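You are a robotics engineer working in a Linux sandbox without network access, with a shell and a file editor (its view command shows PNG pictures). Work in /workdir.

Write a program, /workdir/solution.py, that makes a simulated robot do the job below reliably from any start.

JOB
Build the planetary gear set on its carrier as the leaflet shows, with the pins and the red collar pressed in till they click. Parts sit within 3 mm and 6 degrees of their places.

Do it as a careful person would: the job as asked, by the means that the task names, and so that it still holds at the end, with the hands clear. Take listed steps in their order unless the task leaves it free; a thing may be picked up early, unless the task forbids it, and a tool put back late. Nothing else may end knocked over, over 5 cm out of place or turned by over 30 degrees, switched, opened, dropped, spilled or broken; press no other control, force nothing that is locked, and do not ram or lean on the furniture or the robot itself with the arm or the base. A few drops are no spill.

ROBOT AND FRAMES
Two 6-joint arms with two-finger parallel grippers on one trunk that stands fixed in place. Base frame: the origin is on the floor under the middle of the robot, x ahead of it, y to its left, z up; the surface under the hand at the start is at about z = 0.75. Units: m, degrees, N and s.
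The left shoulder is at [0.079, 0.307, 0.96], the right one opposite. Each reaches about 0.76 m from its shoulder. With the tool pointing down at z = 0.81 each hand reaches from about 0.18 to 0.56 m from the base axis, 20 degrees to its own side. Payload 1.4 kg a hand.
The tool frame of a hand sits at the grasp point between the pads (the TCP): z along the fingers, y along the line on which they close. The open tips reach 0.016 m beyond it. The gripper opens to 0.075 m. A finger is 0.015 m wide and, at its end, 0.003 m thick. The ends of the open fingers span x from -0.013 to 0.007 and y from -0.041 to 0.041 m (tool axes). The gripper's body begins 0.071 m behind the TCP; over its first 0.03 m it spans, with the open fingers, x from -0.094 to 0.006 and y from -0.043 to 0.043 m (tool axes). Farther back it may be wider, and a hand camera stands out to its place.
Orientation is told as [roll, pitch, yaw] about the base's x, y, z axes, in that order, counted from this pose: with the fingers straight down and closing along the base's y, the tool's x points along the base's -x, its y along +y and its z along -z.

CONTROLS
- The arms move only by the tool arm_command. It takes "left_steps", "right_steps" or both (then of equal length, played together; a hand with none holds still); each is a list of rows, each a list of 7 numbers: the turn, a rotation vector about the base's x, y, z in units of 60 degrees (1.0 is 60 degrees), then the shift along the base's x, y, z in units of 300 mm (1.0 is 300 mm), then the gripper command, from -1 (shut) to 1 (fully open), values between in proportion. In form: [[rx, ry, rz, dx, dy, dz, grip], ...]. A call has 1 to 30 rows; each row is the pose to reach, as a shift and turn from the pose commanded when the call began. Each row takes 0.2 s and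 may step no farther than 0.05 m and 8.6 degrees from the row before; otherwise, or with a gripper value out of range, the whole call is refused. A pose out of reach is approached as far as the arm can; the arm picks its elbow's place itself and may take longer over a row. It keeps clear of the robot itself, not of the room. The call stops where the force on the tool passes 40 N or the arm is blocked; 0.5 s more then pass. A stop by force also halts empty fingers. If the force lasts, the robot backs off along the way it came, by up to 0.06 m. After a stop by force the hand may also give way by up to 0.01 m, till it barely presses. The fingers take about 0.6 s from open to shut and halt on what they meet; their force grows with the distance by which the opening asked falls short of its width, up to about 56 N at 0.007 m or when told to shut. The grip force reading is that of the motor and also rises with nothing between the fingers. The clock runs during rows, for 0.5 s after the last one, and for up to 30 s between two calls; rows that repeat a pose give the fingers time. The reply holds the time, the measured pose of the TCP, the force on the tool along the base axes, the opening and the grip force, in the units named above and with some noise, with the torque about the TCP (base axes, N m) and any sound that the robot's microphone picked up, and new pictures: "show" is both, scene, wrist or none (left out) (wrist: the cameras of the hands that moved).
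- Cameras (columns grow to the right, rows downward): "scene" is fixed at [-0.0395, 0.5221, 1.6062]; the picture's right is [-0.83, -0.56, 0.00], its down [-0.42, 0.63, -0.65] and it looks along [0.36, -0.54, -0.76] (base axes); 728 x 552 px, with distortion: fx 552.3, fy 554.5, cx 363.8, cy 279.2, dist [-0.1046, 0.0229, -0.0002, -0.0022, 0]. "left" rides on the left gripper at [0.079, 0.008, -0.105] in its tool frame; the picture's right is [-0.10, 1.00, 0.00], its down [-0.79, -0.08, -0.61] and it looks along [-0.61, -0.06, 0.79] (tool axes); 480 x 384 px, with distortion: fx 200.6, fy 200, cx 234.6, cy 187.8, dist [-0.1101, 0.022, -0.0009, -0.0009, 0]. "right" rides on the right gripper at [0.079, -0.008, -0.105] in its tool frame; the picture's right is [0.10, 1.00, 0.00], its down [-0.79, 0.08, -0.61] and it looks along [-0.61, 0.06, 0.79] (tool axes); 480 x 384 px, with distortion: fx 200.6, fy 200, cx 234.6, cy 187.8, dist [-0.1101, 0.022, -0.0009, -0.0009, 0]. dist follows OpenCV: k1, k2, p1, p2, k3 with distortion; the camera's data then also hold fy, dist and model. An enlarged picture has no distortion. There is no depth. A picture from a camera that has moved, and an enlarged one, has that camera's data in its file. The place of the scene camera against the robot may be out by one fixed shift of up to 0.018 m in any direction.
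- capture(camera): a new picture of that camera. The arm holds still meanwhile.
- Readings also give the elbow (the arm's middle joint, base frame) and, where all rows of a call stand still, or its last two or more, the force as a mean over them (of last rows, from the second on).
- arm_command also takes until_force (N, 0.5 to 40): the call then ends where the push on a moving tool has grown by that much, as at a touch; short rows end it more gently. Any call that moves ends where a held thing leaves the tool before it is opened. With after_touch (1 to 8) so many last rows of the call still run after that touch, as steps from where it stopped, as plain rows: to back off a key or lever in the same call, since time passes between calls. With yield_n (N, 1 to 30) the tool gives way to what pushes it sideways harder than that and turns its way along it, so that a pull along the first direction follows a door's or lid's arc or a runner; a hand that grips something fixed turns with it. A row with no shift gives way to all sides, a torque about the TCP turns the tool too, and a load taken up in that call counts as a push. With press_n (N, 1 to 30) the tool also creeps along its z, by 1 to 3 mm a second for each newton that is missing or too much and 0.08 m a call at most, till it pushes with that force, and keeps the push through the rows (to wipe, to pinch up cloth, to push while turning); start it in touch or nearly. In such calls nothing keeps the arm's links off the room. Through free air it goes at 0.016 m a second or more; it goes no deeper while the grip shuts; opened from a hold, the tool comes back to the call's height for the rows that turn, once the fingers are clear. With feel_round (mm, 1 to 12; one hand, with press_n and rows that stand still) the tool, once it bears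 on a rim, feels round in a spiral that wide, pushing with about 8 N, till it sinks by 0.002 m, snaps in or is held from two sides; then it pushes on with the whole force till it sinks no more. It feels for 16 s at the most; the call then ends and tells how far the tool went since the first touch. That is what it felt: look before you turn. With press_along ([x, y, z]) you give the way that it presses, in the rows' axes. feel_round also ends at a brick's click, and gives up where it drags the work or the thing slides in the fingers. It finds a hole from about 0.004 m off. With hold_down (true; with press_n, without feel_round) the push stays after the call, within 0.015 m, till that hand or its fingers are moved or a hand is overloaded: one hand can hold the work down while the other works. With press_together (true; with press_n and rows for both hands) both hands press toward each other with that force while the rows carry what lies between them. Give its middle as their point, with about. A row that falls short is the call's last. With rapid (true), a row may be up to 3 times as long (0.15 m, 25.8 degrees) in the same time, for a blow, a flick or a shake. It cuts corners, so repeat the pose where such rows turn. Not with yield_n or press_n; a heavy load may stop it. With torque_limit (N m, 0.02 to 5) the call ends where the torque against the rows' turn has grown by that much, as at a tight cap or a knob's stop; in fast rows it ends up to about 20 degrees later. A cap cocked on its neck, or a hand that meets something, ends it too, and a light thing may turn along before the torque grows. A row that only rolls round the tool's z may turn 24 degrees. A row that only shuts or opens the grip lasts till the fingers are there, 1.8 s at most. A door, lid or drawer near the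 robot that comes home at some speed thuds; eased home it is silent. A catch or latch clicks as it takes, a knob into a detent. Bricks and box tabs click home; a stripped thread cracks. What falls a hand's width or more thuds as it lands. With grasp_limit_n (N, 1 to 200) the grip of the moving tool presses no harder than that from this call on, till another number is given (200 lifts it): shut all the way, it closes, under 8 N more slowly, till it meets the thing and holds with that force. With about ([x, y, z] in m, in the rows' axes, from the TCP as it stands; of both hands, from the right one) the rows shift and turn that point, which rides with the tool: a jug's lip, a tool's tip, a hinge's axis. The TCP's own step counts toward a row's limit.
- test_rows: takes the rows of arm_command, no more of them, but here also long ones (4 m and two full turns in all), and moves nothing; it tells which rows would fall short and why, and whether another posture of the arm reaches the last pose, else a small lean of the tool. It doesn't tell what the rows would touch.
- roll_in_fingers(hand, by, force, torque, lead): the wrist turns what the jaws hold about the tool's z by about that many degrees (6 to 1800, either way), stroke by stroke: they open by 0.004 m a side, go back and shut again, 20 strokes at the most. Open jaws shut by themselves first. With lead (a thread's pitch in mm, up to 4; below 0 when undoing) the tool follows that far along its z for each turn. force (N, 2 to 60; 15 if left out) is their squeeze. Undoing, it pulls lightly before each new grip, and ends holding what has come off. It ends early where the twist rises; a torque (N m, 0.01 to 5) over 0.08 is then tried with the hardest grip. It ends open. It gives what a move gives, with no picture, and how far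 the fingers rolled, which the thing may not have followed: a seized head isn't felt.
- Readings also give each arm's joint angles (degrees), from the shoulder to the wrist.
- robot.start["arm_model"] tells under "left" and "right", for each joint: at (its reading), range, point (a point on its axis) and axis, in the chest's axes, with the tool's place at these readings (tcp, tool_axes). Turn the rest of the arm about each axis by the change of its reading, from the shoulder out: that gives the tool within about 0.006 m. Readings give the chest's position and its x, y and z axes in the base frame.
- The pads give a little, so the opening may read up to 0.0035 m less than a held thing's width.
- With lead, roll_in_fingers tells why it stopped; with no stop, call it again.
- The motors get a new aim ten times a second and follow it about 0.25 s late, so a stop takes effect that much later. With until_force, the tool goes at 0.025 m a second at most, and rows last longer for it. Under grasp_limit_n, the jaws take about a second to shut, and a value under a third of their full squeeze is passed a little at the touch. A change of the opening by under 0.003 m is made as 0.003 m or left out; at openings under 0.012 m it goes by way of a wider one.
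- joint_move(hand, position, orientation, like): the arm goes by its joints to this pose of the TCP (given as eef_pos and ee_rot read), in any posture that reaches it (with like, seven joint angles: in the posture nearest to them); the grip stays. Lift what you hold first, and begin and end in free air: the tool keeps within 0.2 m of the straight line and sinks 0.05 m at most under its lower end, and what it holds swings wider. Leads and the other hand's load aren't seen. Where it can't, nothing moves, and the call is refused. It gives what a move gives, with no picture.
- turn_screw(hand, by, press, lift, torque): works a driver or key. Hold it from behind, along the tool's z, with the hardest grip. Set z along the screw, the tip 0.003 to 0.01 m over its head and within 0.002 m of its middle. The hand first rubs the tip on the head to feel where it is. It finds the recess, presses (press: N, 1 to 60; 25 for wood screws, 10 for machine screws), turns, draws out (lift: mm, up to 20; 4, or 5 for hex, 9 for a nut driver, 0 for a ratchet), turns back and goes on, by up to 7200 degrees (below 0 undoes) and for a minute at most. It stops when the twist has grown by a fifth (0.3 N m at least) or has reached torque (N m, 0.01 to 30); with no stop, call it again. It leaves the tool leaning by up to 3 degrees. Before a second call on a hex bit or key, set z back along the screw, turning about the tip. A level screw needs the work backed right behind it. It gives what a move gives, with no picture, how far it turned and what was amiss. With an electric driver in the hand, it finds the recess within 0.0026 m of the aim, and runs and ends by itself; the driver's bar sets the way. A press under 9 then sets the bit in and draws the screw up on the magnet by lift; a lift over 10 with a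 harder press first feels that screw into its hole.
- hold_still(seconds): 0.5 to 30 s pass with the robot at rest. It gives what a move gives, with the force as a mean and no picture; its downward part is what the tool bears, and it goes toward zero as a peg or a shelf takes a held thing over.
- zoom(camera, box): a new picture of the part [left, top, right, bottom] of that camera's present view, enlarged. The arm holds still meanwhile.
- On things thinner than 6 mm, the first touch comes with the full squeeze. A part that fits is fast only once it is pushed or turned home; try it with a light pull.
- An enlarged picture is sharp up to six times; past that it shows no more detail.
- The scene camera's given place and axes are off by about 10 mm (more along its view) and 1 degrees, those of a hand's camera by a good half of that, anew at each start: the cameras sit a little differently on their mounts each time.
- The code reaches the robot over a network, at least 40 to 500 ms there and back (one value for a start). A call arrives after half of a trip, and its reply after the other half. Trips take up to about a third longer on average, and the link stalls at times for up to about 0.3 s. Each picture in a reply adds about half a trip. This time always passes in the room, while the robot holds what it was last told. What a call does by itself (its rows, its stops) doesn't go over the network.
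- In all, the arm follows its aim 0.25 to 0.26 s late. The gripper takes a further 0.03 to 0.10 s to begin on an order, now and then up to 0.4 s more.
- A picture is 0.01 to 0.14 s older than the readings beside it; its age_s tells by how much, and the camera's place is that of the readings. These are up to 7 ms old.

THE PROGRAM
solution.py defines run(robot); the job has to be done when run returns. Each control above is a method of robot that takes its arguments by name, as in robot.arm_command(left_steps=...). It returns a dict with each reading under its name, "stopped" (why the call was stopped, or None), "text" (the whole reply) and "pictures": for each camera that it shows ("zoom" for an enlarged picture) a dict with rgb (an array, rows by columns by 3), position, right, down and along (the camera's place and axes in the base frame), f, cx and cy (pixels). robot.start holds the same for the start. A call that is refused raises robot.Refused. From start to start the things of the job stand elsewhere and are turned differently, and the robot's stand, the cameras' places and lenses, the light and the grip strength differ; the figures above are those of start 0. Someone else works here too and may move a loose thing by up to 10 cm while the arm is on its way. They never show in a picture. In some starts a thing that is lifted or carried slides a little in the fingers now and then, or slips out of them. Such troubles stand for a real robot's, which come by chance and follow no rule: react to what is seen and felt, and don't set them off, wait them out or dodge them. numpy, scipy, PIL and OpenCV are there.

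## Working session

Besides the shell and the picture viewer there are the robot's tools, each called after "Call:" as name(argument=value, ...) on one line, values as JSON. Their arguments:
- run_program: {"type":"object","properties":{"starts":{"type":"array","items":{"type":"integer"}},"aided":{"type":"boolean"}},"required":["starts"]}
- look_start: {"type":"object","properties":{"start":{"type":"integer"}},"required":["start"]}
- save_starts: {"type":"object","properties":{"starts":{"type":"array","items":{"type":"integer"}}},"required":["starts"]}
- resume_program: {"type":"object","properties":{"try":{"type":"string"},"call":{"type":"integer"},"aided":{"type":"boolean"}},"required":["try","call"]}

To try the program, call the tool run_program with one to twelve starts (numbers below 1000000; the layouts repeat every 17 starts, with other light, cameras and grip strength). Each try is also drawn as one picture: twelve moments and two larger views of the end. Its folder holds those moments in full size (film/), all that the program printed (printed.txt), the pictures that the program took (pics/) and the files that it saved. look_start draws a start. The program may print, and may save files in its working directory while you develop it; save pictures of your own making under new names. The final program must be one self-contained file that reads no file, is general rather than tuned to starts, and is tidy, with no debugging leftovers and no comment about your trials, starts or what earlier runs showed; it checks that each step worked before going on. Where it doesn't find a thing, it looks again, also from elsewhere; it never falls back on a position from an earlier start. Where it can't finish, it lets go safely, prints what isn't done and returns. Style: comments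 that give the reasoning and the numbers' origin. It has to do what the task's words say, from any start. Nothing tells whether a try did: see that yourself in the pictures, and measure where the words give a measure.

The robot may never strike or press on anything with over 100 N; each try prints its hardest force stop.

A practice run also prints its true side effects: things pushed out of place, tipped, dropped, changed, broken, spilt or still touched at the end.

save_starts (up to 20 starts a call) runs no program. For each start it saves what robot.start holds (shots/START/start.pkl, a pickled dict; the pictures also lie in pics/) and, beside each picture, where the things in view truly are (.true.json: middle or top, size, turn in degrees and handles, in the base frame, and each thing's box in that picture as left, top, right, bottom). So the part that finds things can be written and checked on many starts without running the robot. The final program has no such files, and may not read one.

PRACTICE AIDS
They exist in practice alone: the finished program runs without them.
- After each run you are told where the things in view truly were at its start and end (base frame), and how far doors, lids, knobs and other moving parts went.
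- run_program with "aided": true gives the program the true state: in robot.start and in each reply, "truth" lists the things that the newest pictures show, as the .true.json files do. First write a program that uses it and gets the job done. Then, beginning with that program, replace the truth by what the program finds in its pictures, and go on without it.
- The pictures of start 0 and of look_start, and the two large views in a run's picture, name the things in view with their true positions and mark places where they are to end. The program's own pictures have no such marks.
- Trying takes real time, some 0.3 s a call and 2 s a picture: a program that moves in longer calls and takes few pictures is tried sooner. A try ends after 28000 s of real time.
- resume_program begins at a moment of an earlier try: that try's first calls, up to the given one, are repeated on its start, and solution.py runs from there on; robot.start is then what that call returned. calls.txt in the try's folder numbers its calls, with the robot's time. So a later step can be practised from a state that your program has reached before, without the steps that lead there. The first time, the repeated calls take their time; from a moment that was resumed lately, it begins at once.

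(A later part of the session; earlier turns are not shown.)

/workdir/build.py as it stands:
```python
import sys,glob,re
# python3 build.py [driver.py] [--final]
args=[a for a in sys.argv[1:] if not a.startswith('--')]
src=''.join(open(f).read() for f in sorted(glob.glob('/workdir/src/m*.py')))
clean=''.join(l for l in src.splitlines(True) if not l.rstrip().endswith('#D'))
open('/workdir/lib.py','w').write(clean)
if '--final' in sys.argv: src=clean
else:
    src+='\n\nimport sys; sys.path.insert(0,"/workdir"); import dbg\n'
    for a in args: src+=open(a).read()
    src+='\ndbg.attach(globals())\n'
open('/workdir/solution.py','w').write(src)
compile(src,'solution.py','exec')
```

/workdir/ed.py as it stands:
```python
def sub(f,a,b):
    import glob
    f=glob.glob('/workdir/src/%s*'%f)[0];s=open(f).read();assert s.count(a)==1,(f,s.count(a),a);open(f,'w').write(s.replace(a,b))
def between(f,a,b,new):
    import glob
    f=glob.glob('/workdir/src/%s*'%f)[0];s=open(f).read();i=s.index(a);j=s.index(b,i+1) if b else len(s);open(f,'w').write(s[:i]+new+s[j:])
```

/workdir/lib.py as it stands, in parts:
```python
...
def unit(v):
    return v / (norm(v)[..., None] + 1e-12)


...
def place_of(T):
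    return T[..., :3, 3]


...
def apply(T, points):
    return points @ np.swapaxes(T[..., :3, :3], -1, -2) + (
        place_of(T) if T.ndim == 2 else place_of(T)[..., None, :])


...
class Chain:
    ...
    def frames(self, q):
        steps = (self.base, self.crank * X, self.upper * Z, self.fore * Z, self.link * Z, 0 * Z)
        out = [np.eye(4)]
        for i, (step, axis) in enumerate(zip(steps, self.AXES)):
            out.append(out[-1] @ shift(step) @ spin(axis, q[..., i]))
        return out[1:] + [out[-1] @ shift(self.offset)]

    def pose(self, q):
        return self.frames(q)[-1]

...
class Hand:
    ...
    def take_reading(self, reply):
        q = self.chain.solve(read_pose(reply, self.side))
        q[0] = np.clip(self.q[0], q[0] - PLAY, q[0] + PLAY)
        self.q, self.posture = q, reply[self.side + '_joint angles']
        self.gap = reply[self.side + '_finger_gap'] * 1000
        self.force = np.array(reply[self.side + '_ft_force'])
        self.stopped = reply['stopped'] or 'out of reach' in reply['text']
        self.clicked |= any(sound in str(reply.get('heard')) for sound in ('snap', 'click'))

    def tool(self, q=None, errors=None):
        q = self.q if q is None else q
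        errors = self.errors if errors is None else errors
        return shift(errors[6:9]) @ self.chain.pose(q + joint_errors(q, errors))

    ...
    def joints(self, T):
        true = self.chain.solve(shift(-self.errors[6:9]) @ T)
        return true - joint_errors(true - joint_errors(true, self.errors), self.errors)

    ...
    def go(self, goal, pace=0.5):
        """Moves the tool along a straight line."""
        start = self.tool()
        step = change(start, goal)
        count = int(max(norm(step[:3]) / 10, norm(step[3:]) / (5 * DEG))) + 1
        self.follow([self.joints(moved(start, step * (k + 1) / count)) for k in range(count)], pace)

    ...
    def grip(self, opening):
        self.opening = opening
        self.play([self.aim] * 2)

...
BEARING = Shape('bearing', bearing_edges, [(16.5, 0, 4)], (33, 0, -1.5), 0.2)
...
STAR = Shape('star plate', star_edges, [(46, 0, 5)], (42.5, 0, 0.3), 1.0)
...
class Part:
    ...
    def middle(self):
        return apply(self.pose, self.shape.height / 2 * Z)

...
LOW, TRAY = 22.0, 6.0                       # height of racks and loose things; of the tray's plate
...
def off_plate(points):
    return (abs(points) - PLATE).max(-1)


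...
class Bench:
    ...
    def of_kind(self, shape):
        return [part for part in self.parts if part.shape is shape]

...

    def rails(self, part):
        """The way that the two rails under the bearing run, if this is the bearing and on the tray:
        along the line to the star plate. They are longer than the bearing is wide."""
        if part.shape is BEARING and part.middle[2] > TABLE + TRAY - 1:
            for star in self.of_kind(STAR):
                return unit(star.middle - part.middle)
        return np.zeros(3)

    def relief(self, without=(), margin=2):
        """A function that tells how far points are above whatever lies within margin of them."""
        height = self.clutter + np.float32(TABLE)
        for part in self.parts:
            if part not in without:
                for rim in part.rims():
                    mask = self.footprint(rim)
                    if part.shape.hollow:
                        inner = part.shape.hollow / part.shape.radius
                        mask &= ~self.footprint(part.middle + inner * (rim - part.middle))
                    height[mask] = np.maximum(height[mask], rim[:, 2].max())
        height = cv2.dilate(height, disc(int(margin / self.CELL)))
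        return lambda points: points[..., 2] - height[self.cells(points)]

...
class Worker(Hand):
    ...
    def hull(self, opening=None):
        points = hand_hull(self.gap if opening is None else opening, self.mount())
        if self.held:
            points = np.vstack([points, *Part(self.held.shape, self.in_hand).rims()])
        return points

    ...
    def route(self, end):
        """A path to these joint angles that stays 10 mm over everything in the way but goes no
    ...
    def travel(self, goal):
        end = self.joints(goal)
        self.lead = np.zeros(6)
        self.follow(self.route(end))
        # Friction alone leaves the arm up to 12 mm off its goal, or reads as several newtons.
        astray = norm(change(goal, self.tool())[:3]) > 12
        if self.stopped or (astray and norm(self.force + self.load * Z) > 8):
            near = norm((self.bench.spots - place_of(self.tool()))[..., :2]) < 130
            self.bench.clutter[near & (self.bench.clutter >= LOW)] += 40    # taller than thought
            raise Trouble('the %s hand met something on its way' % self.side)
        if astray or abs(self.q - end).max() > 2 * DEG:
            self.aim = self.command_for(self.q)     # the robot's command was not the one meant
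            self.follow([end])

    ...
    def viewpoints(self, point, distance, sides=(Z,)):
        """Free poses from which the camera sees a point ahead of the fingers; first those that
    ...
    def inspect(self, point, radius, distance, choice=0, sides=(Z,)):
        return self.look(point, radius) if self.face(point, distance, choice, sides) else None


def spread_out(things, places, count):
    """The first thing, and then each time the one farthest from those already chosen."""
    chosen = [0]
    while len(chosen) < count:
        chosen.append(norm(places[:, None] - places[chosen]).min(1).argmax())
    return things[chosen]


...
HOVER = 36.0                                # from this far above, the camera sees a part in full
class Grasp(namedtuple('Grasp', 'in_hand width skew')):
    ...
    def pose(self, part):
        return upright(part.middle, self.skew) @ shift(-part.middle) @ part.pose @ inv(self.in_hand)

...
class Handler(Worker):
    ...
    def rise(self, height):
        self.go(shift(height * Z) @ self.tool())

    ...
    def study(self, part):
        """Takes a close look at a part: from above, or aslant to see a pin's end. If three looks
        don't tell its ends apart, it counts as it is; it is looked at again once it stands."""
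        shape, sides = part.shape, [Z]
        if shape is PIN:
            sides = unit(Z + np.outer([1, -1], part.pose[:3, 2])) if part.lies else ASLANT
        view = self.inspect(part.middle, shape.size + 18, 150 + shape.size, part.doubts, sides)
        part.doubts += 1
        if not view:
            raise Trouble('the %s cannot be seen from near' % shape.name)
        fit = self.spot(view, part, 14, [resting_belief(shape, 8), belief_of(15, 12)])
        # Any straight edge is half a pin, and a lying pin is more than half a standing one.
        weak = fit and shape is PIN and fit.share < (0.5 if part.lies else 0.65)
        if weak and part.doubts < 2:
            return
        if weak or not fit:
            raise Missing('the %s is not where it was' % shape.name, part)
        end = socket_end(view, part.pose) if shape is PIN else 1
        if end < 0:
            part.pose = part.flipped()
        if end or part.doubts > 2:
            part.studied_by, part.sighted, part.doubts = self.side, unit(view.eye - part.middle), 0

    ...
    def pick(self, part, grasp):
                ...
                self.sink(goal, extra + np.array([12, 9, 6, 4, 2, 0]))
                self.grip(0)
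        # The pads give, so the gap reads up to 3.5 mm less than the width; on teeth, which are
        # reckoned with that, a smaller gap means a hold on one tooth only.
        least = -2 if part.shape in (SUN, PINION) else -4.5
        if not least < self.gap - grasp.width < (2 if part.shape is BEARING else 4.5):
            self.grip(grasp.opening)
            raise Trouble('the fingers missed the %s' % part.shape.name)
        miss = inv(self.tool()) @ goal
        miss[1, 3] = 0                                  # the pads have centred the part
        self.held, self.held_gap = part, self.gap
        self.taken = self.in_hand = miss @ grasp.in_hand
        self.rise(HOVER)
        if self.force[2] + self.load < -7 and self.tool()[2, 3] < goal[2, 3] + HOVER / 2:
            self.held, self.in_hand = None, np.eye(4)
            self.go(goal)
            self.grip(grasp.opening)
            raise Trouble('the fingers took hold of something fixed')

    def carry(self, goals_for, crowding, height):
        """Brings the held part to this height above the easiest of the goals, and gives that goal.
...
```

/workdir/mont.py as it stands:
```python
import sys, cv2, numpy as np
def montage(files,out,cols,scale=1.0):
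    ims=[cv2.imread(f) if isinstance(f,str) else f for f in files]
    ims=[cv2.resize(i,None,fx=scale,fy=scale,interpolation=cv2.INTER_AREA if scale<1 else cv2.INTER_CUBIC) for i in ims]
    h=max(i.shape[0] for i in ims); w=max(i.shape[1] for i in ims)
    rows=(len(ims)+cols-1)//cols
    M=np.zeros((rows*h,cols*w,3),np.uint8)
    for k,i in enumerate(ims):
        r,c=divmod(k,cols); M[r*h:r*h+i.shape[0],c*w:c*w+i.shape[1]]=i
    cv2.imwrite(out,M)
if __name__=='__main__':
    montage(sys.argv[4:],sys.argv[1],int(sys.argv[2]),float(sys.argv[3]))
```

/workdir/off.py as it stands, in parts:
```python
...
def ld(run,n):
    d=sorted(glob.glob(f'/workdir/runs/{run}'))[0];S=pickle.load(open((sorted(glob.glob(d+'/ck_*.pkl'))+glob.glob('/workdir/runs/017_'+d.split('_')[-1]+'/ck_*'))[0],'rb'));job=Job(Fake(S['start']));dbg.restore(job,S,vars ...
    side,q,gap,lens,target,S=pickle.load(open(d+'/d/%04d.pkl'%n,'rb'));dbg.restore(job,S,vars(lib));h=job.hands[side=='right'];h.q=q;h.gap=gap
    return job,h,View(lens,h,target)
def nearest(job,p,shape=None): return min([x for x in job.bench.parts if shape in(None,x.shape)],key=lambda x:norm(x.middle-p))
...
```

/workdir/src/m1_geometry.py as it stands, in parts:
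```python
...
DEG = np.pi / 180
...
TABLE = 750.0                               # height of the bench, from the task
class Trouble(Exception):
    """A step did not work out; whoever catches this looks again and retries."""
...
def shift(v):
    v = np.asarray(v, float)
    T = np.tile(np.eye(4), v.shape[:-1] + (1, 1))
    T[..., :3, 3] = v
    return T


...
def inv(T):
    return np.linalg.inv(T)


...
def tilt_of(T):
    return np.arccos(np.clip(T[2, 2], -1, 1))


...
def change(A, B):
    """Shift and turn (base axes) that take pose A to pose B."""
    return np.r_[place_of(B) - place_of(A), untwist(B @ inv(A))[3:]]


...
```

```bash
cd /workdir && cat > o42.py <<'E'
from off import *
job,h,v=ld('038_start44',372)
print(dbg.tp(h.tool()),np.degrees(h.q))
part=nearest(job,v.target)
sides=unit(Z+np.outer([1,-1],part.pose[:3,2]))
poses=h.viewpoints(part.middle,168,sides)[:60]
goal=spread_out(poses,h.joints(poses),2)[-1]
print(dbg.tp(goal),np.degrees(h.joints(goal)))
p=np.array(h.route(h.joints(goal)))
for q in p[::4]:
    T=h.tool(q);pts=apply(T,h.hull());k=off_plate(pts).argmin()
    print(dbg.tp(T),np.degrees(q).round(),off_plate(pts).min().round(),pts[k].round(),[place_of(F).round() for F in h.chain.frames(q)[3:5]])
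E
python3 o42.py; grep -h 'would meet' runs/03[2-8]*/log.txt | grep -v test_rows | cut -c1-200 | head -20
```

```text
[ 311.84  155.    819.57 -124.74   21.99   -0.02] [-28.09  13.99 112.46  54.8   20.06  99.13]
[232.23 255.29 854.03  35.36  22.     0.  ] [-23.31 -25.31 138.72  52.4  -20.16 -54.8 ]
[ 311.84  155.    819.57 -124.74   21.99   -0.02] [-28.  14. 112.  55.  20.  99.] 75.0 [238. 133. 921.] [array([ 313.,  165., 1066.]), array([311., 166., 992.])]
[ 306.39  166.58  823.5  -117.08   19.69   -2.23] [-28.  12. 114.  55.  18.  91.] 78.0 [238. 129. 924.] [array([ 307.,  170., 1071.]), array([306., 170., 997.])]
[ 300.44  177.44  827.52 -109.19   17.22   -3.84] [-28.  10. 115.  55.  16.  83.] 77.0 [245. 144. 920.] [array([ 301.,  174., 1075.]), array([ 301.,  174., 1001.])]
[ 294.07  187.49  831.53 -101.13   14.71   -4.86] [-27.   8. 117.  54.  14.  75.] 77.0 [244. 143. 923.] [array([ 295.,  179., 1079.]), array([ 296.,  178., 1005.])]
[287.39 196.69 835.44 -92.94  12.3   -5.3 ] [-27.   6. 118.  54.  12.  67.] 77.0 [245. 161. 920.] [array([ 288.,  183., 1082.]), array([ 291.,  182., 1008.])]
[280.53 204.98 839.16 -84.66  10.08  -5.19] [-27.   4. 119.  54.  10.  59.] 69.0 [237. 219. 912.] [array([ 282.,  188., 1086.]), array([ 285.,  186., 1012.])]
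[273.61 212.36 842.61 -76.33   8.16  -4.61] [-27.   2. 121.  54.   8.  51.] 70.0 [229. 218. 916.] [array([ 275.,  192., 1089.]), array([ 280.,  190., 1015.])]
[266.77 218.83 845.73 -67.99   6.63  -3.63] [-26.  -0. 122.  54.   5.  43.] 70.0 [238. 220. 895.] [array([ 269.,  197., 1091.]), array([ 274.,  194., 1018.])]
[260.15 224.43 848.46 -59.64   5.54  -2.34] [-26.  -2. 123.  54.   3.  35.] 63.0 [231. 221. 909.] [array([ 262.,  201., 1094.]), array([ 268.,  198., 1020.])]
[253.88 229.2  850.76 -51.28   4.94  -0.87] [-26.  -4. 125.  54.   1.  27.] 57.0 [225. 219. 899.] [array([ 256.,  205., 1096.]), array([ 263.,  202., 1022.])]
[248.09 233.22 852.6  -42.9    4.87   0.68] [-26.  -6. 126.  54.  -1.  19.] 53.0 [221. 218. 890.] [array([ 249.,  209., 1097.]), array([ 257.,  206., 1024.])]
[242.91 236.58 853.99 -34.49   5.33   2.19] [-25.  -8. 127.  53.  -3.  11.] 50.0 [218. 217. 890.] [array([ 242.,  214., 1099.]), array([ 251.,  210., 1025.])]
[238.44 239.4  854.95 -26.02   6.29   3.53] [-25. -11. 129.  53.  -5.   3.] 48.0 [216. 216. 890.] [array([ 236.,  218., 1100.]), array([ 245.,  213., 1027.])]
[234.76 241.78 855.5  -17.51   7.72   4.6 ] [-25. -13. 130.  53.  -7.  -5.] 47.0 [215. 215. 890.] [array([ 229.,  222., 1101.]), array([ 240.,  217., 1028.])]
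[231.96 243.87 855.69  -8.94   9.56   5.29] [-25. -15. 132.  53.  -9. -13.] 47.0 [215. 214. 889.] [array([ 222.,  226., 1101.]), array([ 234.,  220., 1028.])]
[230.07 245.79 855.6   -0.36  11.72   5.51] [-24. -17. 133.  53. -11. -21.] 48.0 [216. 214. 889.] [array([ 215.,  230., 1101.]), array([ 228.,  224., 1028.])]
[229.11 247.69 855.3    8.2   14.11   5.19] [-24. -19. 134.  53. -13. -29.] 45.0 [213. 252. 891.] [array([ 209.,  234., 1101.]), array([ 222.,  227., 1028.])]
[229.09 249.7  854.89  16.71  16.61   4.28] [-24. -21. 136.  53. -15. -37.] 42.0 [210. 268. 881.] [array([ 202.,  237., 1101.]), array([ 217.,  231., 1028.])]
[229.96 251.95 854.45  25.09  19.1    2.76] [-24. -23. 137.  53. -18. -45.] 39.0 [207. 267. 879.] [array([ 195.,  241., 1100.]), array([ 211.,  234., 1028.])]
[231.68 254.57 854.09  33.33  21.45   0.63] [-23. -25. 138.  52. -20. -53.] 37.0 [205. 266. 877.] [array([ 189.,  244., 1099.]), array([ 205.,  237., 1027.])]
 373 TEXT left hand out of reach, approached as far as the arm can: row 26 (row 26: the arm would meet the robot's body; short by 0.003 m and 5.0 degrees)
 307 TEXT left hand would fall short: row 7 (row 7: the arm would meet the robot's body; short by 0.022 m and 0.0 degrees; no clear posture reaches the last pose from here; it does with the tool turne
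 309 TEXT left hand would fall short: row 7 (row 7: the arm would meet the robot's body; short by 0.013 m and 0.0 degrees; no clear posture reaches the last pose from here; it does with the tool turne
 889 TEXT right hand out of reach, approached as far as the arm can: row 4 (row 4: the arm would meet the robot's body; short by 0.003 m and 0.0 degrees)
 890 TEXT right hand out of reach, approached as far as the arm can: row 2 (row 2: the arm would meet the robot's body; short by 0.003 m and 0.0 degrees)
```

```bash
cd /workdir; python3 - <<'E'
from ed import *
between('m5','    def rails(self, part):','    def relief(','''    def rails(self, part):
        """The line on which fingers would shut on the two rails under this part, if it is the
        bearing and on the tray. They are longer than it is wide and run toward the star plate.
        Where it has tipped off one, the fingers are clear of them only along its slope."""
        if part.shape is BEARING and part.middle[2] > TABLE + TRAY - 1:
            if tilt_of(part.pose) > 12 * DEG:
                return unit(np.cross(part.pose[:3, 2], Z))
            for star in self.of_kind(STAR):
                return unit(star.middle - part.middle)
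        return np.zeros(3)

''')
sub('m2',"""        self.stopped = reply['stopped'] or 'out of reach' in reply['text']
""","""        self.fell_short = 'out of reach' in reply['text']
        self.stopped = reply['stopped'] or self.fell_short
""")
sub('m6',"""        # Friction alone leaves the arm up to 12 mm""","""        if self.fell_short:
            raise Trouble('the %s arm is in its own way' % self.side)
        # Friction alone leaves the arm up to 12 mm""")
sub('m8',"""        view = self.inspect(part.middle, shape.size + 18, 150 + shape.size, part.doubts, sides)
        part.doubts += 1
""","""        choice, part.doubts = part.doubts, part.doubts + 1
        view = self.inspect(part.middle, shape.size + 18, 150 + shape.size, choice, sides)
""")
sub('m8',"""        self.rise(HOVER)
        dbg.log('lifted', self.gap, self.force, self.in_hand[:3, 3])  #D
        if self.force[2] + self.load < -7 and self.tool()[2, 3] < goal[2, 3] + HOVER / 2:
            self.held, self.in_hand = None, np.eye(4)
            self.go(goal)
            self.grip(grasp.opening)
            raise Trouble('the fingers took hold of something fixed')
""","""        # The arm yields about 1 mm to a newton, so a short lift tries the hold with a light pull.
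        for height in (14, HOVER):
            self.go(shift(height * Z) @ gripped)
            dbg.log('lifted', self.gap, self.force, change(gripped, self.tool())[2], self.in_hand[:3, 3])  #D
            if self.force[2] + self.load < -7 and change(gripped, self.tool())[2] < height / 2:
                self.held, self.in_hand = None, np.eye(4)
                self.go(gripped)
                self.grip(grasp.opening)
                raise Trouble('the fingers took hold of something fixed')
""")
sub('m8',"""        miss = inv(self.tool()) @ goal
""","""        gripped = self.tool()
        miss = inv(gripped) @ goal
""")
E
grep -n -A4 'def tilt_of' src/m1_geometry.py; python3 build.py; grep -h lifted runs/038*/log.txt | awk '{print $6}' | tr -d ']' | sort -n | sed -n '1,5p;$p'
```

```text
87:def tilt_of(T):
88-    return np.arccos(np.clip(T[2, 2], -1, 1))
89-
90-
91-def apply(T, points):
-33.8
-6.1
-5.7
-5.4
-5.3
0.1
```

```bash
cd /workdir && python3 - <<'E'
from ed import *
sub('m8',"# The arm yields about 1 mm to a newton, so a short lift tries the hold with a light pull.","# The arm yields 1 to 3 mm to a newton, so a short lift tries the hold with a light pull.")
E
python3 build.py
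```

```text
(no output)
```

Call:
run_program(starts=[67,84,65,82,51,63,54,71], aided=true)

```text
start 67: the program ran to its end; ended at 1719 s after 1029 calls; force stops 0; side effects: none; picture: runs/039_start67/film.png
truly, at the start (base frame, m): needle thrust bearing middle [0.315, -0.151, 0.761], turned -89.0 degrees; centre gear middle [0.259, -0.322, 0.761], turned 3.0 degrees; planet pinion middle [0.388, -0.209, 0.76], turned 119.0 degrees; planet pinion middle [0.566, 0.262, 0.76], turned 137.0 degrees; planet pinion middle [0.495, 0.102, 0.76], turned 46.0 degrees; planet pinion middle [0.361, 0.293, 0.76], turned 111.0 degrees; ring gear middle [0.402, -0.366, 0.76], turned 147.0 degrees; star plate middle [0.305, -0.044, 0.764], turned -45.0 degrees; pinion pin middle [0.412, 0.078, 0.756], turned -65.0 degrees; pinion pin middle [0.395, 0.156, 0.756], turned 170.0 degrees; pinion pin middle [0.669, 0.055, 0.756], turned -2.0 degrees; pinion pin middle [0.552, 0.147, 0.756], turned 104.0 degrees; lock collar middle [0.244, -0.39, 0.756], turned 139.0 degrees; bore plug middle [0.31, 0.406, 0.76], turned -90.0 degrees; bore plug middle [0.31, 0.458, 0.76], turned -90.0 degrees; bore plug middle [0.31, 0.354, 0.76], turned -90.0 degrees
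truly, at the end (base frame, m): needle thrust bearing middle [0.46, -0.08, 0.784], turned -22.0 degrees; centre gear middle [0.46, -0.08, 0.797], turned 113.0 degrees; planet pinion middle [0.46, -0.115, 0.792], turned -152.0 degrees; planet pinion middle [0.46, -0.046, 0.792], turned 61.0 degrees; planet pinion middle [0.425, -0.08, 0.792], turned 58.0 degrees; planet pinion middle [0.495, -0.08, 0.792], turned 119.0 degrees; ring gear middle [0.46, -0.08, 0.792], turned 179.0 degrees; star plate middle [0.46, -0.08, 0.804], turned -90.0 degrees; pinion pin middle [0.46, -0.045, 0.792], turned 74.0 degrees; pinion pin middle [0.495, -0.08, 0.792], turned -72.0 degrees; pinion pin middle [0.46, -0.115, 0.792], turned 31.0 degrees; pinion pin middle [0.425, -0.08, 0.792], turned 78.0 degrees; lock collar middle [0.46, -0.08, 0.814], turned 128.0 degrees; bore plug middle [0.31, 0.406, 0.76], turned -90.0 degrees; bore plug middle [0.31, 0.458, 0.76], turned -90.0 degrees; bore plug middle [0.31, 0.354, 0.76], turned -90.0 degrees
The gear set is built.

start 84: the program ran to its end; ended at 4003 s after 1600 calls; force stops 0; side effects: none; picture: runs/039_start84/film.png
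truly, at the start (base frame, m): needle thrust bearing middle [0.315, -0.151, 0.761], turned -89.0 degrees; centre gear middle [0.259, -0.322, 0.761], turned 3.0 degrees; planet pinion middle [0.388, -0.209, 0.76], turned 119.0 degrees; planet pinion middle [0.566, 0.262, 0.76], turned 137.0 degrees; planet pinion middle [0.495, 0.102, 0.76], turned 46.0 degrees; planet pinion middle [0.361, 0.293, 0.76], turned 111.0 degrees; ring gear middle [0.402, -0.366, 0.76], turned 147.0 degrees; star plate middle [0.305, -0.044, 0.764], turned -45.0 degrees; pinion pin middle [0.412, 0.078, 0.756], turned -65.0 degrees; pinion pin middle [0.395, 0.156, 0.756], turned 170.0 degrees; pinion pin middle [0.552, 0.147, 0.756], turned 104.0 degrees; lock collar middle [0.244, -0.39, 0.756], turned 139.0 degrees; bore plug middle [0.31, 0.406, 0.76], turned -90.0 degrees; bore plug middle [0.31, 0.458, 0.76], turned -90.0 degrees; bore plug middle [0.31, 0.354, 0.76], turned -90.0 degrees; retaining bar middle [0.385, 0.435, 0.764], turned -90.0 degrees
truly, at the end (base frame, m): needle thrust bearing middle [0.315, -0.151, 0.761], turned -89.0 degrees; centre gear middle [0.259, -0.322, 0.761], turned 3.0 degrees; planet pinion middle [0.388, -0.209, 0.76], turned 119.0 degrees; planet pinion middle [0.566, 0.262, 0.76], turned 137.0 degrees; planet pinion middle [0.495, 0.102, 0.76], turned 46.0 degrees; planet pinion middle [0.361, 0.293, 0.76], turned 111.0 degrees; ring gear middle [0.402, -0.366, 0.76], turned 147.0 degrees; star plate middle [0.305, -0.044, 0.764], turned -45.0 degrees; pinion pin middle [0.495, -0.08, 0.792], turned 32.0 degrees; pinion pin middle [0.425, -0.08, 0.792], turned 33.0 degrees; pinion pin middle [0.46, -0.115, 0.792], turned -45.0 degrees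; pinion pin middle [0.431, -0.053, 0.788], turned 124.0 degrees; lock collar middle [0.244, -0.39, 0.756], turned 139.0 degrees; bore plug middle [0.31, 0.406, 0.76], turned -90.0 degrees; bore plug middle [0.31, 0.458, 0.76], turned -90.0 degrees; bore plug middle [0.31, 0.354, 0.76], turned -90.0 degrees
Stopped: the pin is not where it was
Not in place: pin (1), bearing (1), centre gear (1), pinion (4), ring gear (1), star plate (1), collar (1)

start 65: the program ran to its end; ended at 2096 s after 1067 calls; force stops 0; side effects: none; picture: runs/039_start65/film.png
truly, at the start (base frame, m): needle thrust bearing middle [0.242, -0.089, 0.763], turned -89.0 degrees; centre gear middle [0.29, -0.175, 0.761], turned 52.0 degrees; planet pinion middle [0.456, 0.259, 0.76], turned -123.0 degrees; planet pinion middle [0.35, 0.212, 0.76], turned 153.0 degrees; planet pinion middle [0.385, 0.098, 0.76], turned -3.0 degrees; planet pinion middle [0.198, 0.141, 0.76], turned 6.0 degrees; ring gear middle [0.322, -0.326, 0.76], turned 123.0 degrees; star plate middle [0.255, 0.006, 0.764], turned -45.0 degrees; pinion pin middle [0.255, 0.101, 0.76], turned 90.0 degrees; pinion pin middle [0.498, 0.192, 0.756], turned -74.0 degrees; pinion pin middle [0.463, 0.129, 0.756], turned 79.0 degrees; pinion pin middle [0.255, 0.299, 0.756], turned -133.0 degrees; lock collar middle [0.408, -0.193, 0.756], turned -116.0 degrees; planet carrier middle [0.41, -0.03, 0.786], turned -90.0 degrees; bore plug middle [0.26, 0.404, 0.76], turned -90.0 degrees; leaflet middle [0.639, -0.042, 0.883], turned -87.0 degrees
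truly, at the end (base frame, m): needle thrust bearing middle [0.41, -0.031, 0.784], turned 76.0 degrees; centre gear middle [0.409, -0.03, 0.797], turned 63.0 degrees; planet pinion middle [0.41, 0.004, 0.792], turned 156.0 degrees; planet pinion middle [0.375, -0.03, 0.792], turned -172.0 degrees; planet pinion middle [0.409, -0.065, 0.792], turned 38.0 degrees; planet pinion middle [0.444, -0.03, 0.792], turned -146.0 degrees; ring gear middle [0.41, -0.031, 0.792], turned 137.0 degrees; star plate middle [0.41, -0.03, 0.804], turned -91.0 degrees; pinion pin middle [0.445, -0.03, 0.792], turned 86.0 degrees; pinion pin middle [0.375, -0.03, 0.792], turned 93.0 degrees; pinion pin middle [0.41, 0.005, 0.792], turned 33.0 degrees; pinion pin middle [0.409, -0.065, 0.792], turned 16.0 degrees; lock collar middle [0.41, -0.03, 0.814], turned -95.0 degrees; bore plug middle [0.26, 0.404, 0.76], turned -90.0 degrees; bore plug middle [0.26, 0.456, 0.76], turned -90.0 degrees; retaining bar middle [0.335, 0.485, 0.764], turned -90.0 degrees
The gear set is built.

start 82: the program ran to its end; ended at 2259 s after 1102 calls; force stops 0; side effects: none; picture: runs/039_start82/film.png
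truly, at the start (base frame, m): needle thrust bearing middle [0.242, -0.089, 0.763], turned -89.0 degrees; centre gear middle [0.29, -0.175, 0.761], turned 52.0 degrees; planet pinion middle [0.456, 0.259, 0.76], turned -123.0 degrees; planet pinion middle [0.35, 0.212, 0.76], turned 153.0 degrees; planet pinion middle [0.385, 0.098, 0.76], turned -3.0 degrees; planet pinion middle [0.198, 0.141, 0.76], turned 6.0 degrees; ring gear middle [0.322, -0.326, 0.76], turned 123.0 degrees; star plate middle [0.255, 0.006, 0.764], turned -45.0 degrees; pinion pin middle [0.255, 0.101, 0.76], turned 90.0 degrees; pinion pin middle [0.498, 0.192, 0.756], turned -74.0 degrees; pinion pin middle [0.463, 0.129, 0.756], turned 79.0 degrees; pinion pin middle [0.255, 0.299, 0.756], turned -133.0 degrees; lock collar middle [0.408, -0.193, 0.756], turned -116.0 degrees; planet carrier middle [0.41, -0.03, 0.786], turned -90.0 degrees; bore plug middle [0.26, 0.404, 0.76], turned -90.0 degrees; leaflet middle [0.639, -0.042, 0.883], turned -87.0 degrees
truly, at the end (base frame, m): needle thrust bearing middle [0.41, -0.03, 0.784], turned 6.0 degrees; centre gear middle [0.41, -0.03, 0.797], turned -3.0 degrees; planet pinion middle [0.41, 0.005, 0.792], turned 158.0 degrees; planet pinion middle [0.41, -0.065, 0.792], turned 93.0 degrees; planet pinion middle [0.375, -0.031, 0.792], turned -56.0 degrees; planet pinion middle [0.444, -0.03, 0.792], turned 5.0 degrees; ring gear middle [0.409, -0.031, 0.792], turned -178.0 degrees; star plate middle [0.41, -0.03, 0.804], turned -89.0 degrees; pinion pin middle [0.41, -0.065, 0.792], turned -37.0 degrees; pinion pin middle [0.445, -0.03, 0.792], turned -99.0 degrees; pinion pin middle [0.375, -0.031, 0.792], turned 97.0 degrees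; pinion pin middle [0.41, 0.005, 0.792], turned -28.0 degrees; lock collar middle [0.41, -0.03, 0.814], turned -97.0 degrees; bore plug middle [0.26, 0.404, 0.76], turned -90.0 degrees; bore plug middle [0.26, 0.456, 0.76], turned -90.0 degrees; retaining bar middle [0.335, 0.485, 0.764], turned -90.0 degrees
The gear set is built.

start 51: the program ran to its end; ended at 1904 s after 980 calls; force stops 0; side effects: none; picture: runs/039_start51/film.png
truly, at the start (base frame, m): needle thrust bearing middle [0.265, -0.146, 0.764], turned -87.0 degrees; centre gear middle [0.274, -0.222, 0.761], turned -169.0 degrees; planet pinion middle [0.48, -0.207, 0.76], turned 23.0 degrees; planet pinion middle [0.237, 0.289, 0.76], turned -148.0 degrees; planet pinion middle [0.362, 0.046, 0.76], turned -115.0 degrees; planet pinion middle [0.427, 0.078, 0.76], turned 78.0 degrees; ring gear middle [0.375, -0.367, 0.76], turned -45.0 degrees; star plate middle [0.255, -0.044, 0.764], turned -45.0 degrees; pinion pin middle [0.483, 0.216, 0.756], turned -58.0 degrees; pinion pin middle [0.543, 0.215, 0.756], turned -12.0 degrees; pinion pin middle [0.467, 0.307, 0.756], turned 168.0 degrees; pinion pin middle [0.191, -0.232, 0.756], turned -40.0 degrees; lock collar middle [0.204, -0.386, 0.756], turned 17.0 degrees; retaining bar middle [0.335, 0.435, 0.764], turned -90.0 degrees; bore plug middle [0.26, 0.406, 0.76], turned -90.0 degrees; bore plug middle [0.26, 0.458, 0.76], turned -90.0 degrees
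truly, at the end (base frame, m): needle thrust bearing middle [0.41, -0.08, 0.784], turned 31.0 degrees; centre gear middle [0.41, -0.08, 0.797], turned 178.0 degrees; planet pinion middle [0.375, -0.08, 0.792], turned 2.0 degrees; planet pinion middle [0.446, -0.08, 0.792], turned 121.0 degrees; planet pinion middle [0.41, -0.115, 0.792], turned -88.0 degrees; planet pinion middle [0.41, -0.045, 0.792], turned 32.0 degrees; ring gear middle [0.41, -0.08, 0.792], turned 0.0 degrees; star plate middle [0.411, -0.08, 0.804], turned 0.0 degrees; pinion pin middle [0.41, -0.045, 0.792], turned -44.0 degrees; pinion pin middle [0.446, -0.08, 0.792], turned 43.0 degrees; pinion pin middle [0.375, -0.08, 0.793], turned 58.0 degrees; pinion pin middle [0.41, -0.115, 0.792], turned -52.0 degrees; lock collar middle [0.41, -0.08, 0.814], turned 57.0 degrees; retaining bar middle [0.335, 0.435, 0.764], turned -90.0 degrees; bore plug middle [0.26, 0.406, 0.76], turned -90.0 degrees; bore plug middle [0.26, 0.458, 0.76], turned -90.0 degrees
The gear set is built.

start 63: the program ran to its end; ended at 1953 s after 1082 calls; force stops 0; side effects: none; picture: runs/039_start63/film.png
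truly, at the start (base frame, m): needle thrust bearing middle [0.355, -0.038, 0.764], turned -90.0 degrees; centre gear middle [0.322, -0.188, 0.761], turned 62.0 degrees; planet pinion middle [0.296, 0.208, 0.76], turned 137.0 degrees; planet pinion middle [0.506, 0.221, 0.76], turned 164.0 degrees; planet pinion middle [0.733, 0.185, 0.76], turned -52.0 degrees; planet pinion middle [0.304, 0.386, 0.76], turned 177.0 degrees; ring gear middle [0.441, -0.217, 0.76], turned -93.0 degrees; star plate middle [0.355, 0.056, 0.764], turned -45.0 degrees; pinion pin middle [0.441, 0.32, 0.756], turned -48.0 degrees; pinion pin middle [0.4, 0.39, 0.756], turned 57.0 degrees; pinion pin middle [0.314, 0.15, 0.756], turned 111.0 degrees; pinion pin middle [0.319, 0.339, 0.756], turned -155.0 degrees; lock collar middle [0.554, -0.122, 0.756], turned -135.0 degrees; planet carrier middle [0.51, 0.02, 0.786], turned -90.0 degrees; bore plug middle [0.36, 0.454, 0.76], turned -90.0 degrees; bore plug middle [0.36, 0.506, 0.76], turned -90.0 degrees
truly, at the end (base frame, m): needle thrust bearing middle [0.51, 0.019, 0.784], turned -45.0 degrees; centre gear middle [0.51, 0.019, 0.797], turned 66.0 degrees; planet pinion middle [0.51, -0.015, 0.792], turned -179.0 degrees; planet pinion middle [0.475, 0.02, 0.792], turned 179.0 degrees; planet pinion middle [0.545, 0.019, 0.792], turned -29.0 degrees; planet pinion middle [0.51, 0.054, 0.792], turned 122.0 degrees; ring gear middle [0.51, 0.02, 0.792], turned -81.0 degrees; star plate middle [0.51, 0.019, 0.804], turned -90.0 degrees; pinion pin middle [0.51, 0.054, 0.792], turned 77.0 degrees; pinion pin middle [0.545, 0.019, 0.792], turned 28.0 degrees; pinion pin middle [0.475, 0.019, 0.792], turned 114.0 degrees; pinion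 pin middle [0.51, -0.015, 0.792], turned 35.0 degrees; lock collar middle [0.51, 0.02, 0.814], turned -113.0 degrees; bore plug middle [0.36, 0.454, 0.76], turned -90.0 degrees; bore plug middle [0.36, 0.506, 0.76], turned -90.0 degrees; bore plug middle [0.36, 0.558, 0.76], turned -90.0 degrees
The gear set is built.

start 54: the program ran to its end; ended at 2086 s after 1089 calls; force stops 0; side effects: none; picture: runs/039_start54/film.png
truly, at the start (base frame, m): needle thrust bearing middle [0.455, -0.038, 0.764], turned -90.0 degrees; centre gear middle [0.482, -0.24, 0.761], turned 109.0 degrees; planet pinion middle [0.482, -0.145, 0.76], turned -86.0 degrees; planet pinion middle [0.564, 0.153, 0.76], turned -134.0 degrees; planet pinion middle [0.592, 0.412, 0.76], turned 5.0 degrees; planet pinion middle [0.762, 0.317, 0.76], turned 169.0 degrees; ring gear middle [0.639, -0.212, 0.76], turned -6.0 degrees; star plate middle [0.455, 0.056, 0.764], turned -45.0 degrees; pinion pin middle [0.4, 0.218, 0.756], turned -161.0 degrees; pinion pin middle [0.588, 0.29, 0.756], turned 32.0 degrees; pinion pin middle [0.54, -0.123, 0.756], turned -137.0 degrees; pinion pin middle [0.471, 0.394, 0.756], turned 89.0 degrees; lock collar middle [0.506, -0.311, 0.756], turned 117.0 degrees; bore plug middle [0.46, 0.454, 0.76], turned -90.0 degrees; bore plug middle [0.46, 0.506, 0.76], turned -90.0 degrees; bore plug middle [0.46, 0.558, 0.76], turned -90.0 degrees
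truly, at the end (base frame, m): needle thrust bearing middle [0.61, 0.02, 0.784], turned -130.0 degrees; centre gear middle [0.61, 0.02, 0.797], turned 133.0 degrees; planet pinion middle [0.609, -0.015, 0.792], turned -60.0 degrees; planet pinion middle [0.575, 0.02, 0.792], turned -120.0 degrees; planet pinion middle [0.61, 0.055, 0.792], turned -58.0 degrees; planet pinion middle [0.645, 0.019, 0.792], turned -178.0 degrees; ring gear middle [0.609, 0.02, 0.792], turned -63.0 degrees; star plate middle [0.61, 0.02, 0.804], turned -92.0 degrees; pinion pin middle [0.645, 0.019, 0.793], turned 84.0 degrees; pinion pin middle [0.609, -0.015, 0.792], turned 72.0 degrees; pinion pin middle [0.575, 0.02, 0.792], turned 148.0 degrees; pinion pin middle [0.611, 0.055, 0.792], turned 28.0 degrees; lock collar middle [0.61, 0.02, 0.814], turned 67.0 degrees; bore plug middle [0.46, 0.454, 0.76], turned -90.0 degrees; bore plug middle [0.46, 0.506, 0.76], turned -90.0 degrees; bore plug middle [0.46, 0.558, 0.76], turned -90.0 degrees
The gear set is built.

start 71: the program ran to its end; ended at 1957 s after 1146 calls; force stops 0; side effects: none; picture: runs/039_start71/film.png
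truly, at the start (base frame, m): needle thrust bearing middle [0.455, -0.038, 0.764], turned -90.0 degrees; centre gear middle [0.482, -0.24, 0.761], turned 109.0 degrees; planet pinion middle [0.482, -0.145, 0.76], turned -86.0 degrees; planet pinion middle [0.564, 0.153, 0.76], turned -134.0 degrees; planet pinion middle [0.592, 0.412, 0.76], turned 5.0 degrees; planet pinion middle [0.762, 0.317, 0.76], turned 169.0 degrees; ring gear middle [0.639, -0.212, 0.76], turned -6.0 degrees; star plate middle [0.455, 0.056, 0.764], turned -45.0 degrees; pinion pin middle [0.4, 0.218, 0.756], turned -161.0 degrees; pinion pin middle [0.588, 0.29, 0.756], turned 32.0 degrees; pinion pin middle [0.54, -0.123, 0.756], turned -137.0 degrees; pinion pin middle [0.471, 0.394, 0.756], turned 89.0 degrees; lock collar middle [0.506, -0.311, 0.756], turned 117.0 degrees; planet carrier middle [0.61, 0.02, 0.786], turned -90.0 degrees; bore plug middle [0.46, 0.454, 0.76], turned -90.0 degrees
truly, at the end (base frame, m): needle thrust bearing middle [0.61, 0.02, 0.784], turned -140.0 degrees; centre gear middle [0.611, 0.02, 0.797], turned 138.0 degrees; planet pinion middle [0.61, -0.016, 0.792], turned -68.0 degrees; planet pinion middle [0.611, 0.054, 0.792], turned 144.0 degrees; planet pinion middle [0.576, 0.02, 0.792], turned -8.0 degrees; planet pinion middle [0.645, 0.019, 0.792], turned 143.0 degrees; ring gear middle [0.61, 0.02, 0.792], turned -21.0 degrees; star plate middle [0.611, 0.019, 0.804], turned -91.0 degrees; pinion pin middle [0.646, 0.019, 0.792], turned 124.0 degrees; pinion pin middle [0.611, 0.054, 0.792], turned 19.0 degrees; pinion pin middle [0.61, -0.016, 0.792], turned 131.0 degrees; pinion pin middle [0.576, 0.02, 0.792], turned 55.0 degrees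; lock collar middle [0.61, 0.02, 0.814], turned 67.0 degrees; bore plug middle [0.46, 0.454, 0.76], turned -90.0 degrees; bore plug middle [0.46, 0.506, 0.76], turned -90.0 degrees; bore plug middle [0.46, 0.558, 0.76], turned -90.0 degrees
The gear set is built.
```

```bash
cd /workdir; grep -E 'TROUBLE|STOPPED|FOUND|INSERT|PICK' runs/039_start84/log.txt | cut -c1-150 | head -70; for r in 67 65 82 51 63 54 71; do echo $r; grep -h -E 'TROUBLE|STOPPED|FOUND' runs/039_start$r/log.txt | grep -v 'it sank' | cut -c1-140; done
```

```text
 110 PICK left pin [407.1 77.1 766.9 25.2 19.0 -0.0] 0.00
 146 PICK left pin [372.2 159.6 764.1 -9.6 52.0 -0.0] 0.00
 185 PICK right pin [398.5 75.2 785.0 52.7 20.0 0.4] 0.00
 203 INSERT pin [-35.0 0.0 -8.0]
 228 PICK left pin [440.3 47.2 765.3 -16.9 43.0 -0.0] 0.00
 266 PICK right pin [418.0 34.7 784.6 38.0 19.8 0.3] 0.00
 284 INSERT pin [35.0 0.0 -8.0]
 311 PICK left pin [545.0 169.6 763.6 -76.4 46.0 0.0] 0.00
 328 STOPPED  13 (left hand): the held thing left the tool
 328 TROUBLE the pin slipped out of the fingers
 332 FOUND pin [500.1 141.3 754.5] pinion pin [501.0 140.0 756.0] yaw -159.0 tilt 90
 336 PICK left pin [491.9 161.1 762.9 -69.5 52.0 0.0] 0.00
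 352 STOPPED  6 (left hand): the held thing left the tool
 352 TROUBLE the pin slipped out of the fingers
 355 FOUND pin [495.9 154.8 754.5] pinion pin [497.0 153.0 756.0] yaw -160.0 tilt 90
 359 PICK left pin [493.6 160.2 764.6 109.7 -35.0 0.0] 0.00
 397 PICK left pin [458.9 40.1 783.3 -22.4 25.2 -0.4] 0.00
 415 INSERT pin [0.0 35.0 -8.0]
 417 STOPPED  4 (left hand): the held thing left the tool
 417 TROUBLE the pin slipped out of the fingers
 434 FOUND pin [430.2 -53.1 786.0] pinion pin [431.0 -53.0 788.0] yaw 124.0 tilt 90
 436 TROUBLE the pin is not where it was
 523 FOUND pin [482.4 -11.8 756.0] pinion pin [431.0 -53.0 788.0] yaw 124.0 tilt 90
 529 TROUBLE the pin is not where it was
 543 FOUND pin [430.1 -52.8 785.8] pinion pin [431.0 -53.0 788.0] yaw 124.0 tilt 90
 548 TROUBLE the pin is not where it was
 632 FOUND pin [265.7 -148.4 756.2] needle thrust bearing [315.0 -151.0 761.0] yaw -89.0 tilt 18
 634 TROUBLE the pin is not where it was
 713 FOUND pin [170.5 -230.4 756.0] centre gear [259.0 -322.0 761.0] yaw 3.0 tilt 0
 717 PICK left pin [659.6 63.7 760.3 -41.2 55.0 -0.0] -0.70
 757 PICK right pin [455.0 15.2 767.4 74.5 37.0 -0.0] 0.00
 795 PICK right pin [515.3 -179.4 783.5 7.4 24.8 0.2] 0.00
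 813 INSERT pin [0.0 -35.0 -8.0]
 836 TROUBLE the pin is not where it was
 911 FOUND pin [433.6 -147.7 755.9] pinion pin [460.0 -115.0 792.0] yaw -45.0 tilt 1
 917 TROUBLE the pin is not where it was
1000 FOUND pin [451.5 -136.4 755.9] pinion pin [460.0 -115.0 792.0] yaw -45.0 tilt 1
1007 TROUBLE the pin is not where it was
1089 FOUND pin [317.0 73.8 756.1] star plate [305.0 -44.0 764.0] yaw -45.0 tilt 0
1093 PICK left pin [320.5 66.8 767.5 -90.7 19.0 -0.0] 0.00
1095 TROUBLE the pin does not show between the fingers
1100 TROUBLE the pin is not where it was
1180 FOUND pin [431.3 -147.0 755.8] pinion pin [460.0 -115.0 792.0] yaw -45.0 tilt 1
1186 TROUBLE the pin is not where it was
1268 FOUND pin [317.1 73.9 756.1] star plate [305.0 -44.0 764.0] yaw -45.0 tilt 0
1273 TROUBLE the pin is not where it was
1357 FOUND pin [168.6 40.6 757.7] star plate [305.0 -44.0 764.0] yaw -45.0 tilt 0
1360 TROUBLE the pin is not where it was
1436 FOUND pin [428.1 -53.7 787.8] pinion pin [431.0 -53.0 788.0] yaw 124.0 tilt 90
1438 TROUBLE the pin is not where it was
1519 FOUND pin [164.1 363.6 756.0] bore plug [310.0 354.0 760.0] yaw -90.0 tilt 0
1521 TROUBLE the pin is not where it was
1597 FOUND pin [190.9 275.4 756.6] bore plug [310.0 354.0 760.0] yaw -90.0 tilt 0
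1599 TROUBLE the pin is not where it was
67
65
82
51
63
 373 TROUBLE the pin is not where it was
 376 FOUND pin [562.6 156.6 754.8] pinion pin [553.0 154.0 756.0] yaw 0.0 tilt 90
 793 STOPPED  5 (left hand): the held thing left the tool
 793 TROUBLE the pinion slipped out of the fingers
 796 FOUND pinion [303.3 213.0 760.2] planet pinion [295.0 212.0 760.0] yaw 137.0 tilt 0
54
 943 STOPPED  9 (right hand): the held thing left the tool
 943 TROUBLE the ring gear slipped out of the fingers
 946 FOUND ring gear [632.6 -227.8 759.7] ring gear [628.0 -217.0 760.0] yaw -20.0 tilt 0
71
 265 STOPPED  5 (left hand): the held thing left the tool
 265 TROUBLE the pin slipped out of the fingers
 269 FOUND pin [553.7 216.1 754.7] pinion pin [546.0 223.0 756.0] yaw -120.0 tilt 90
```

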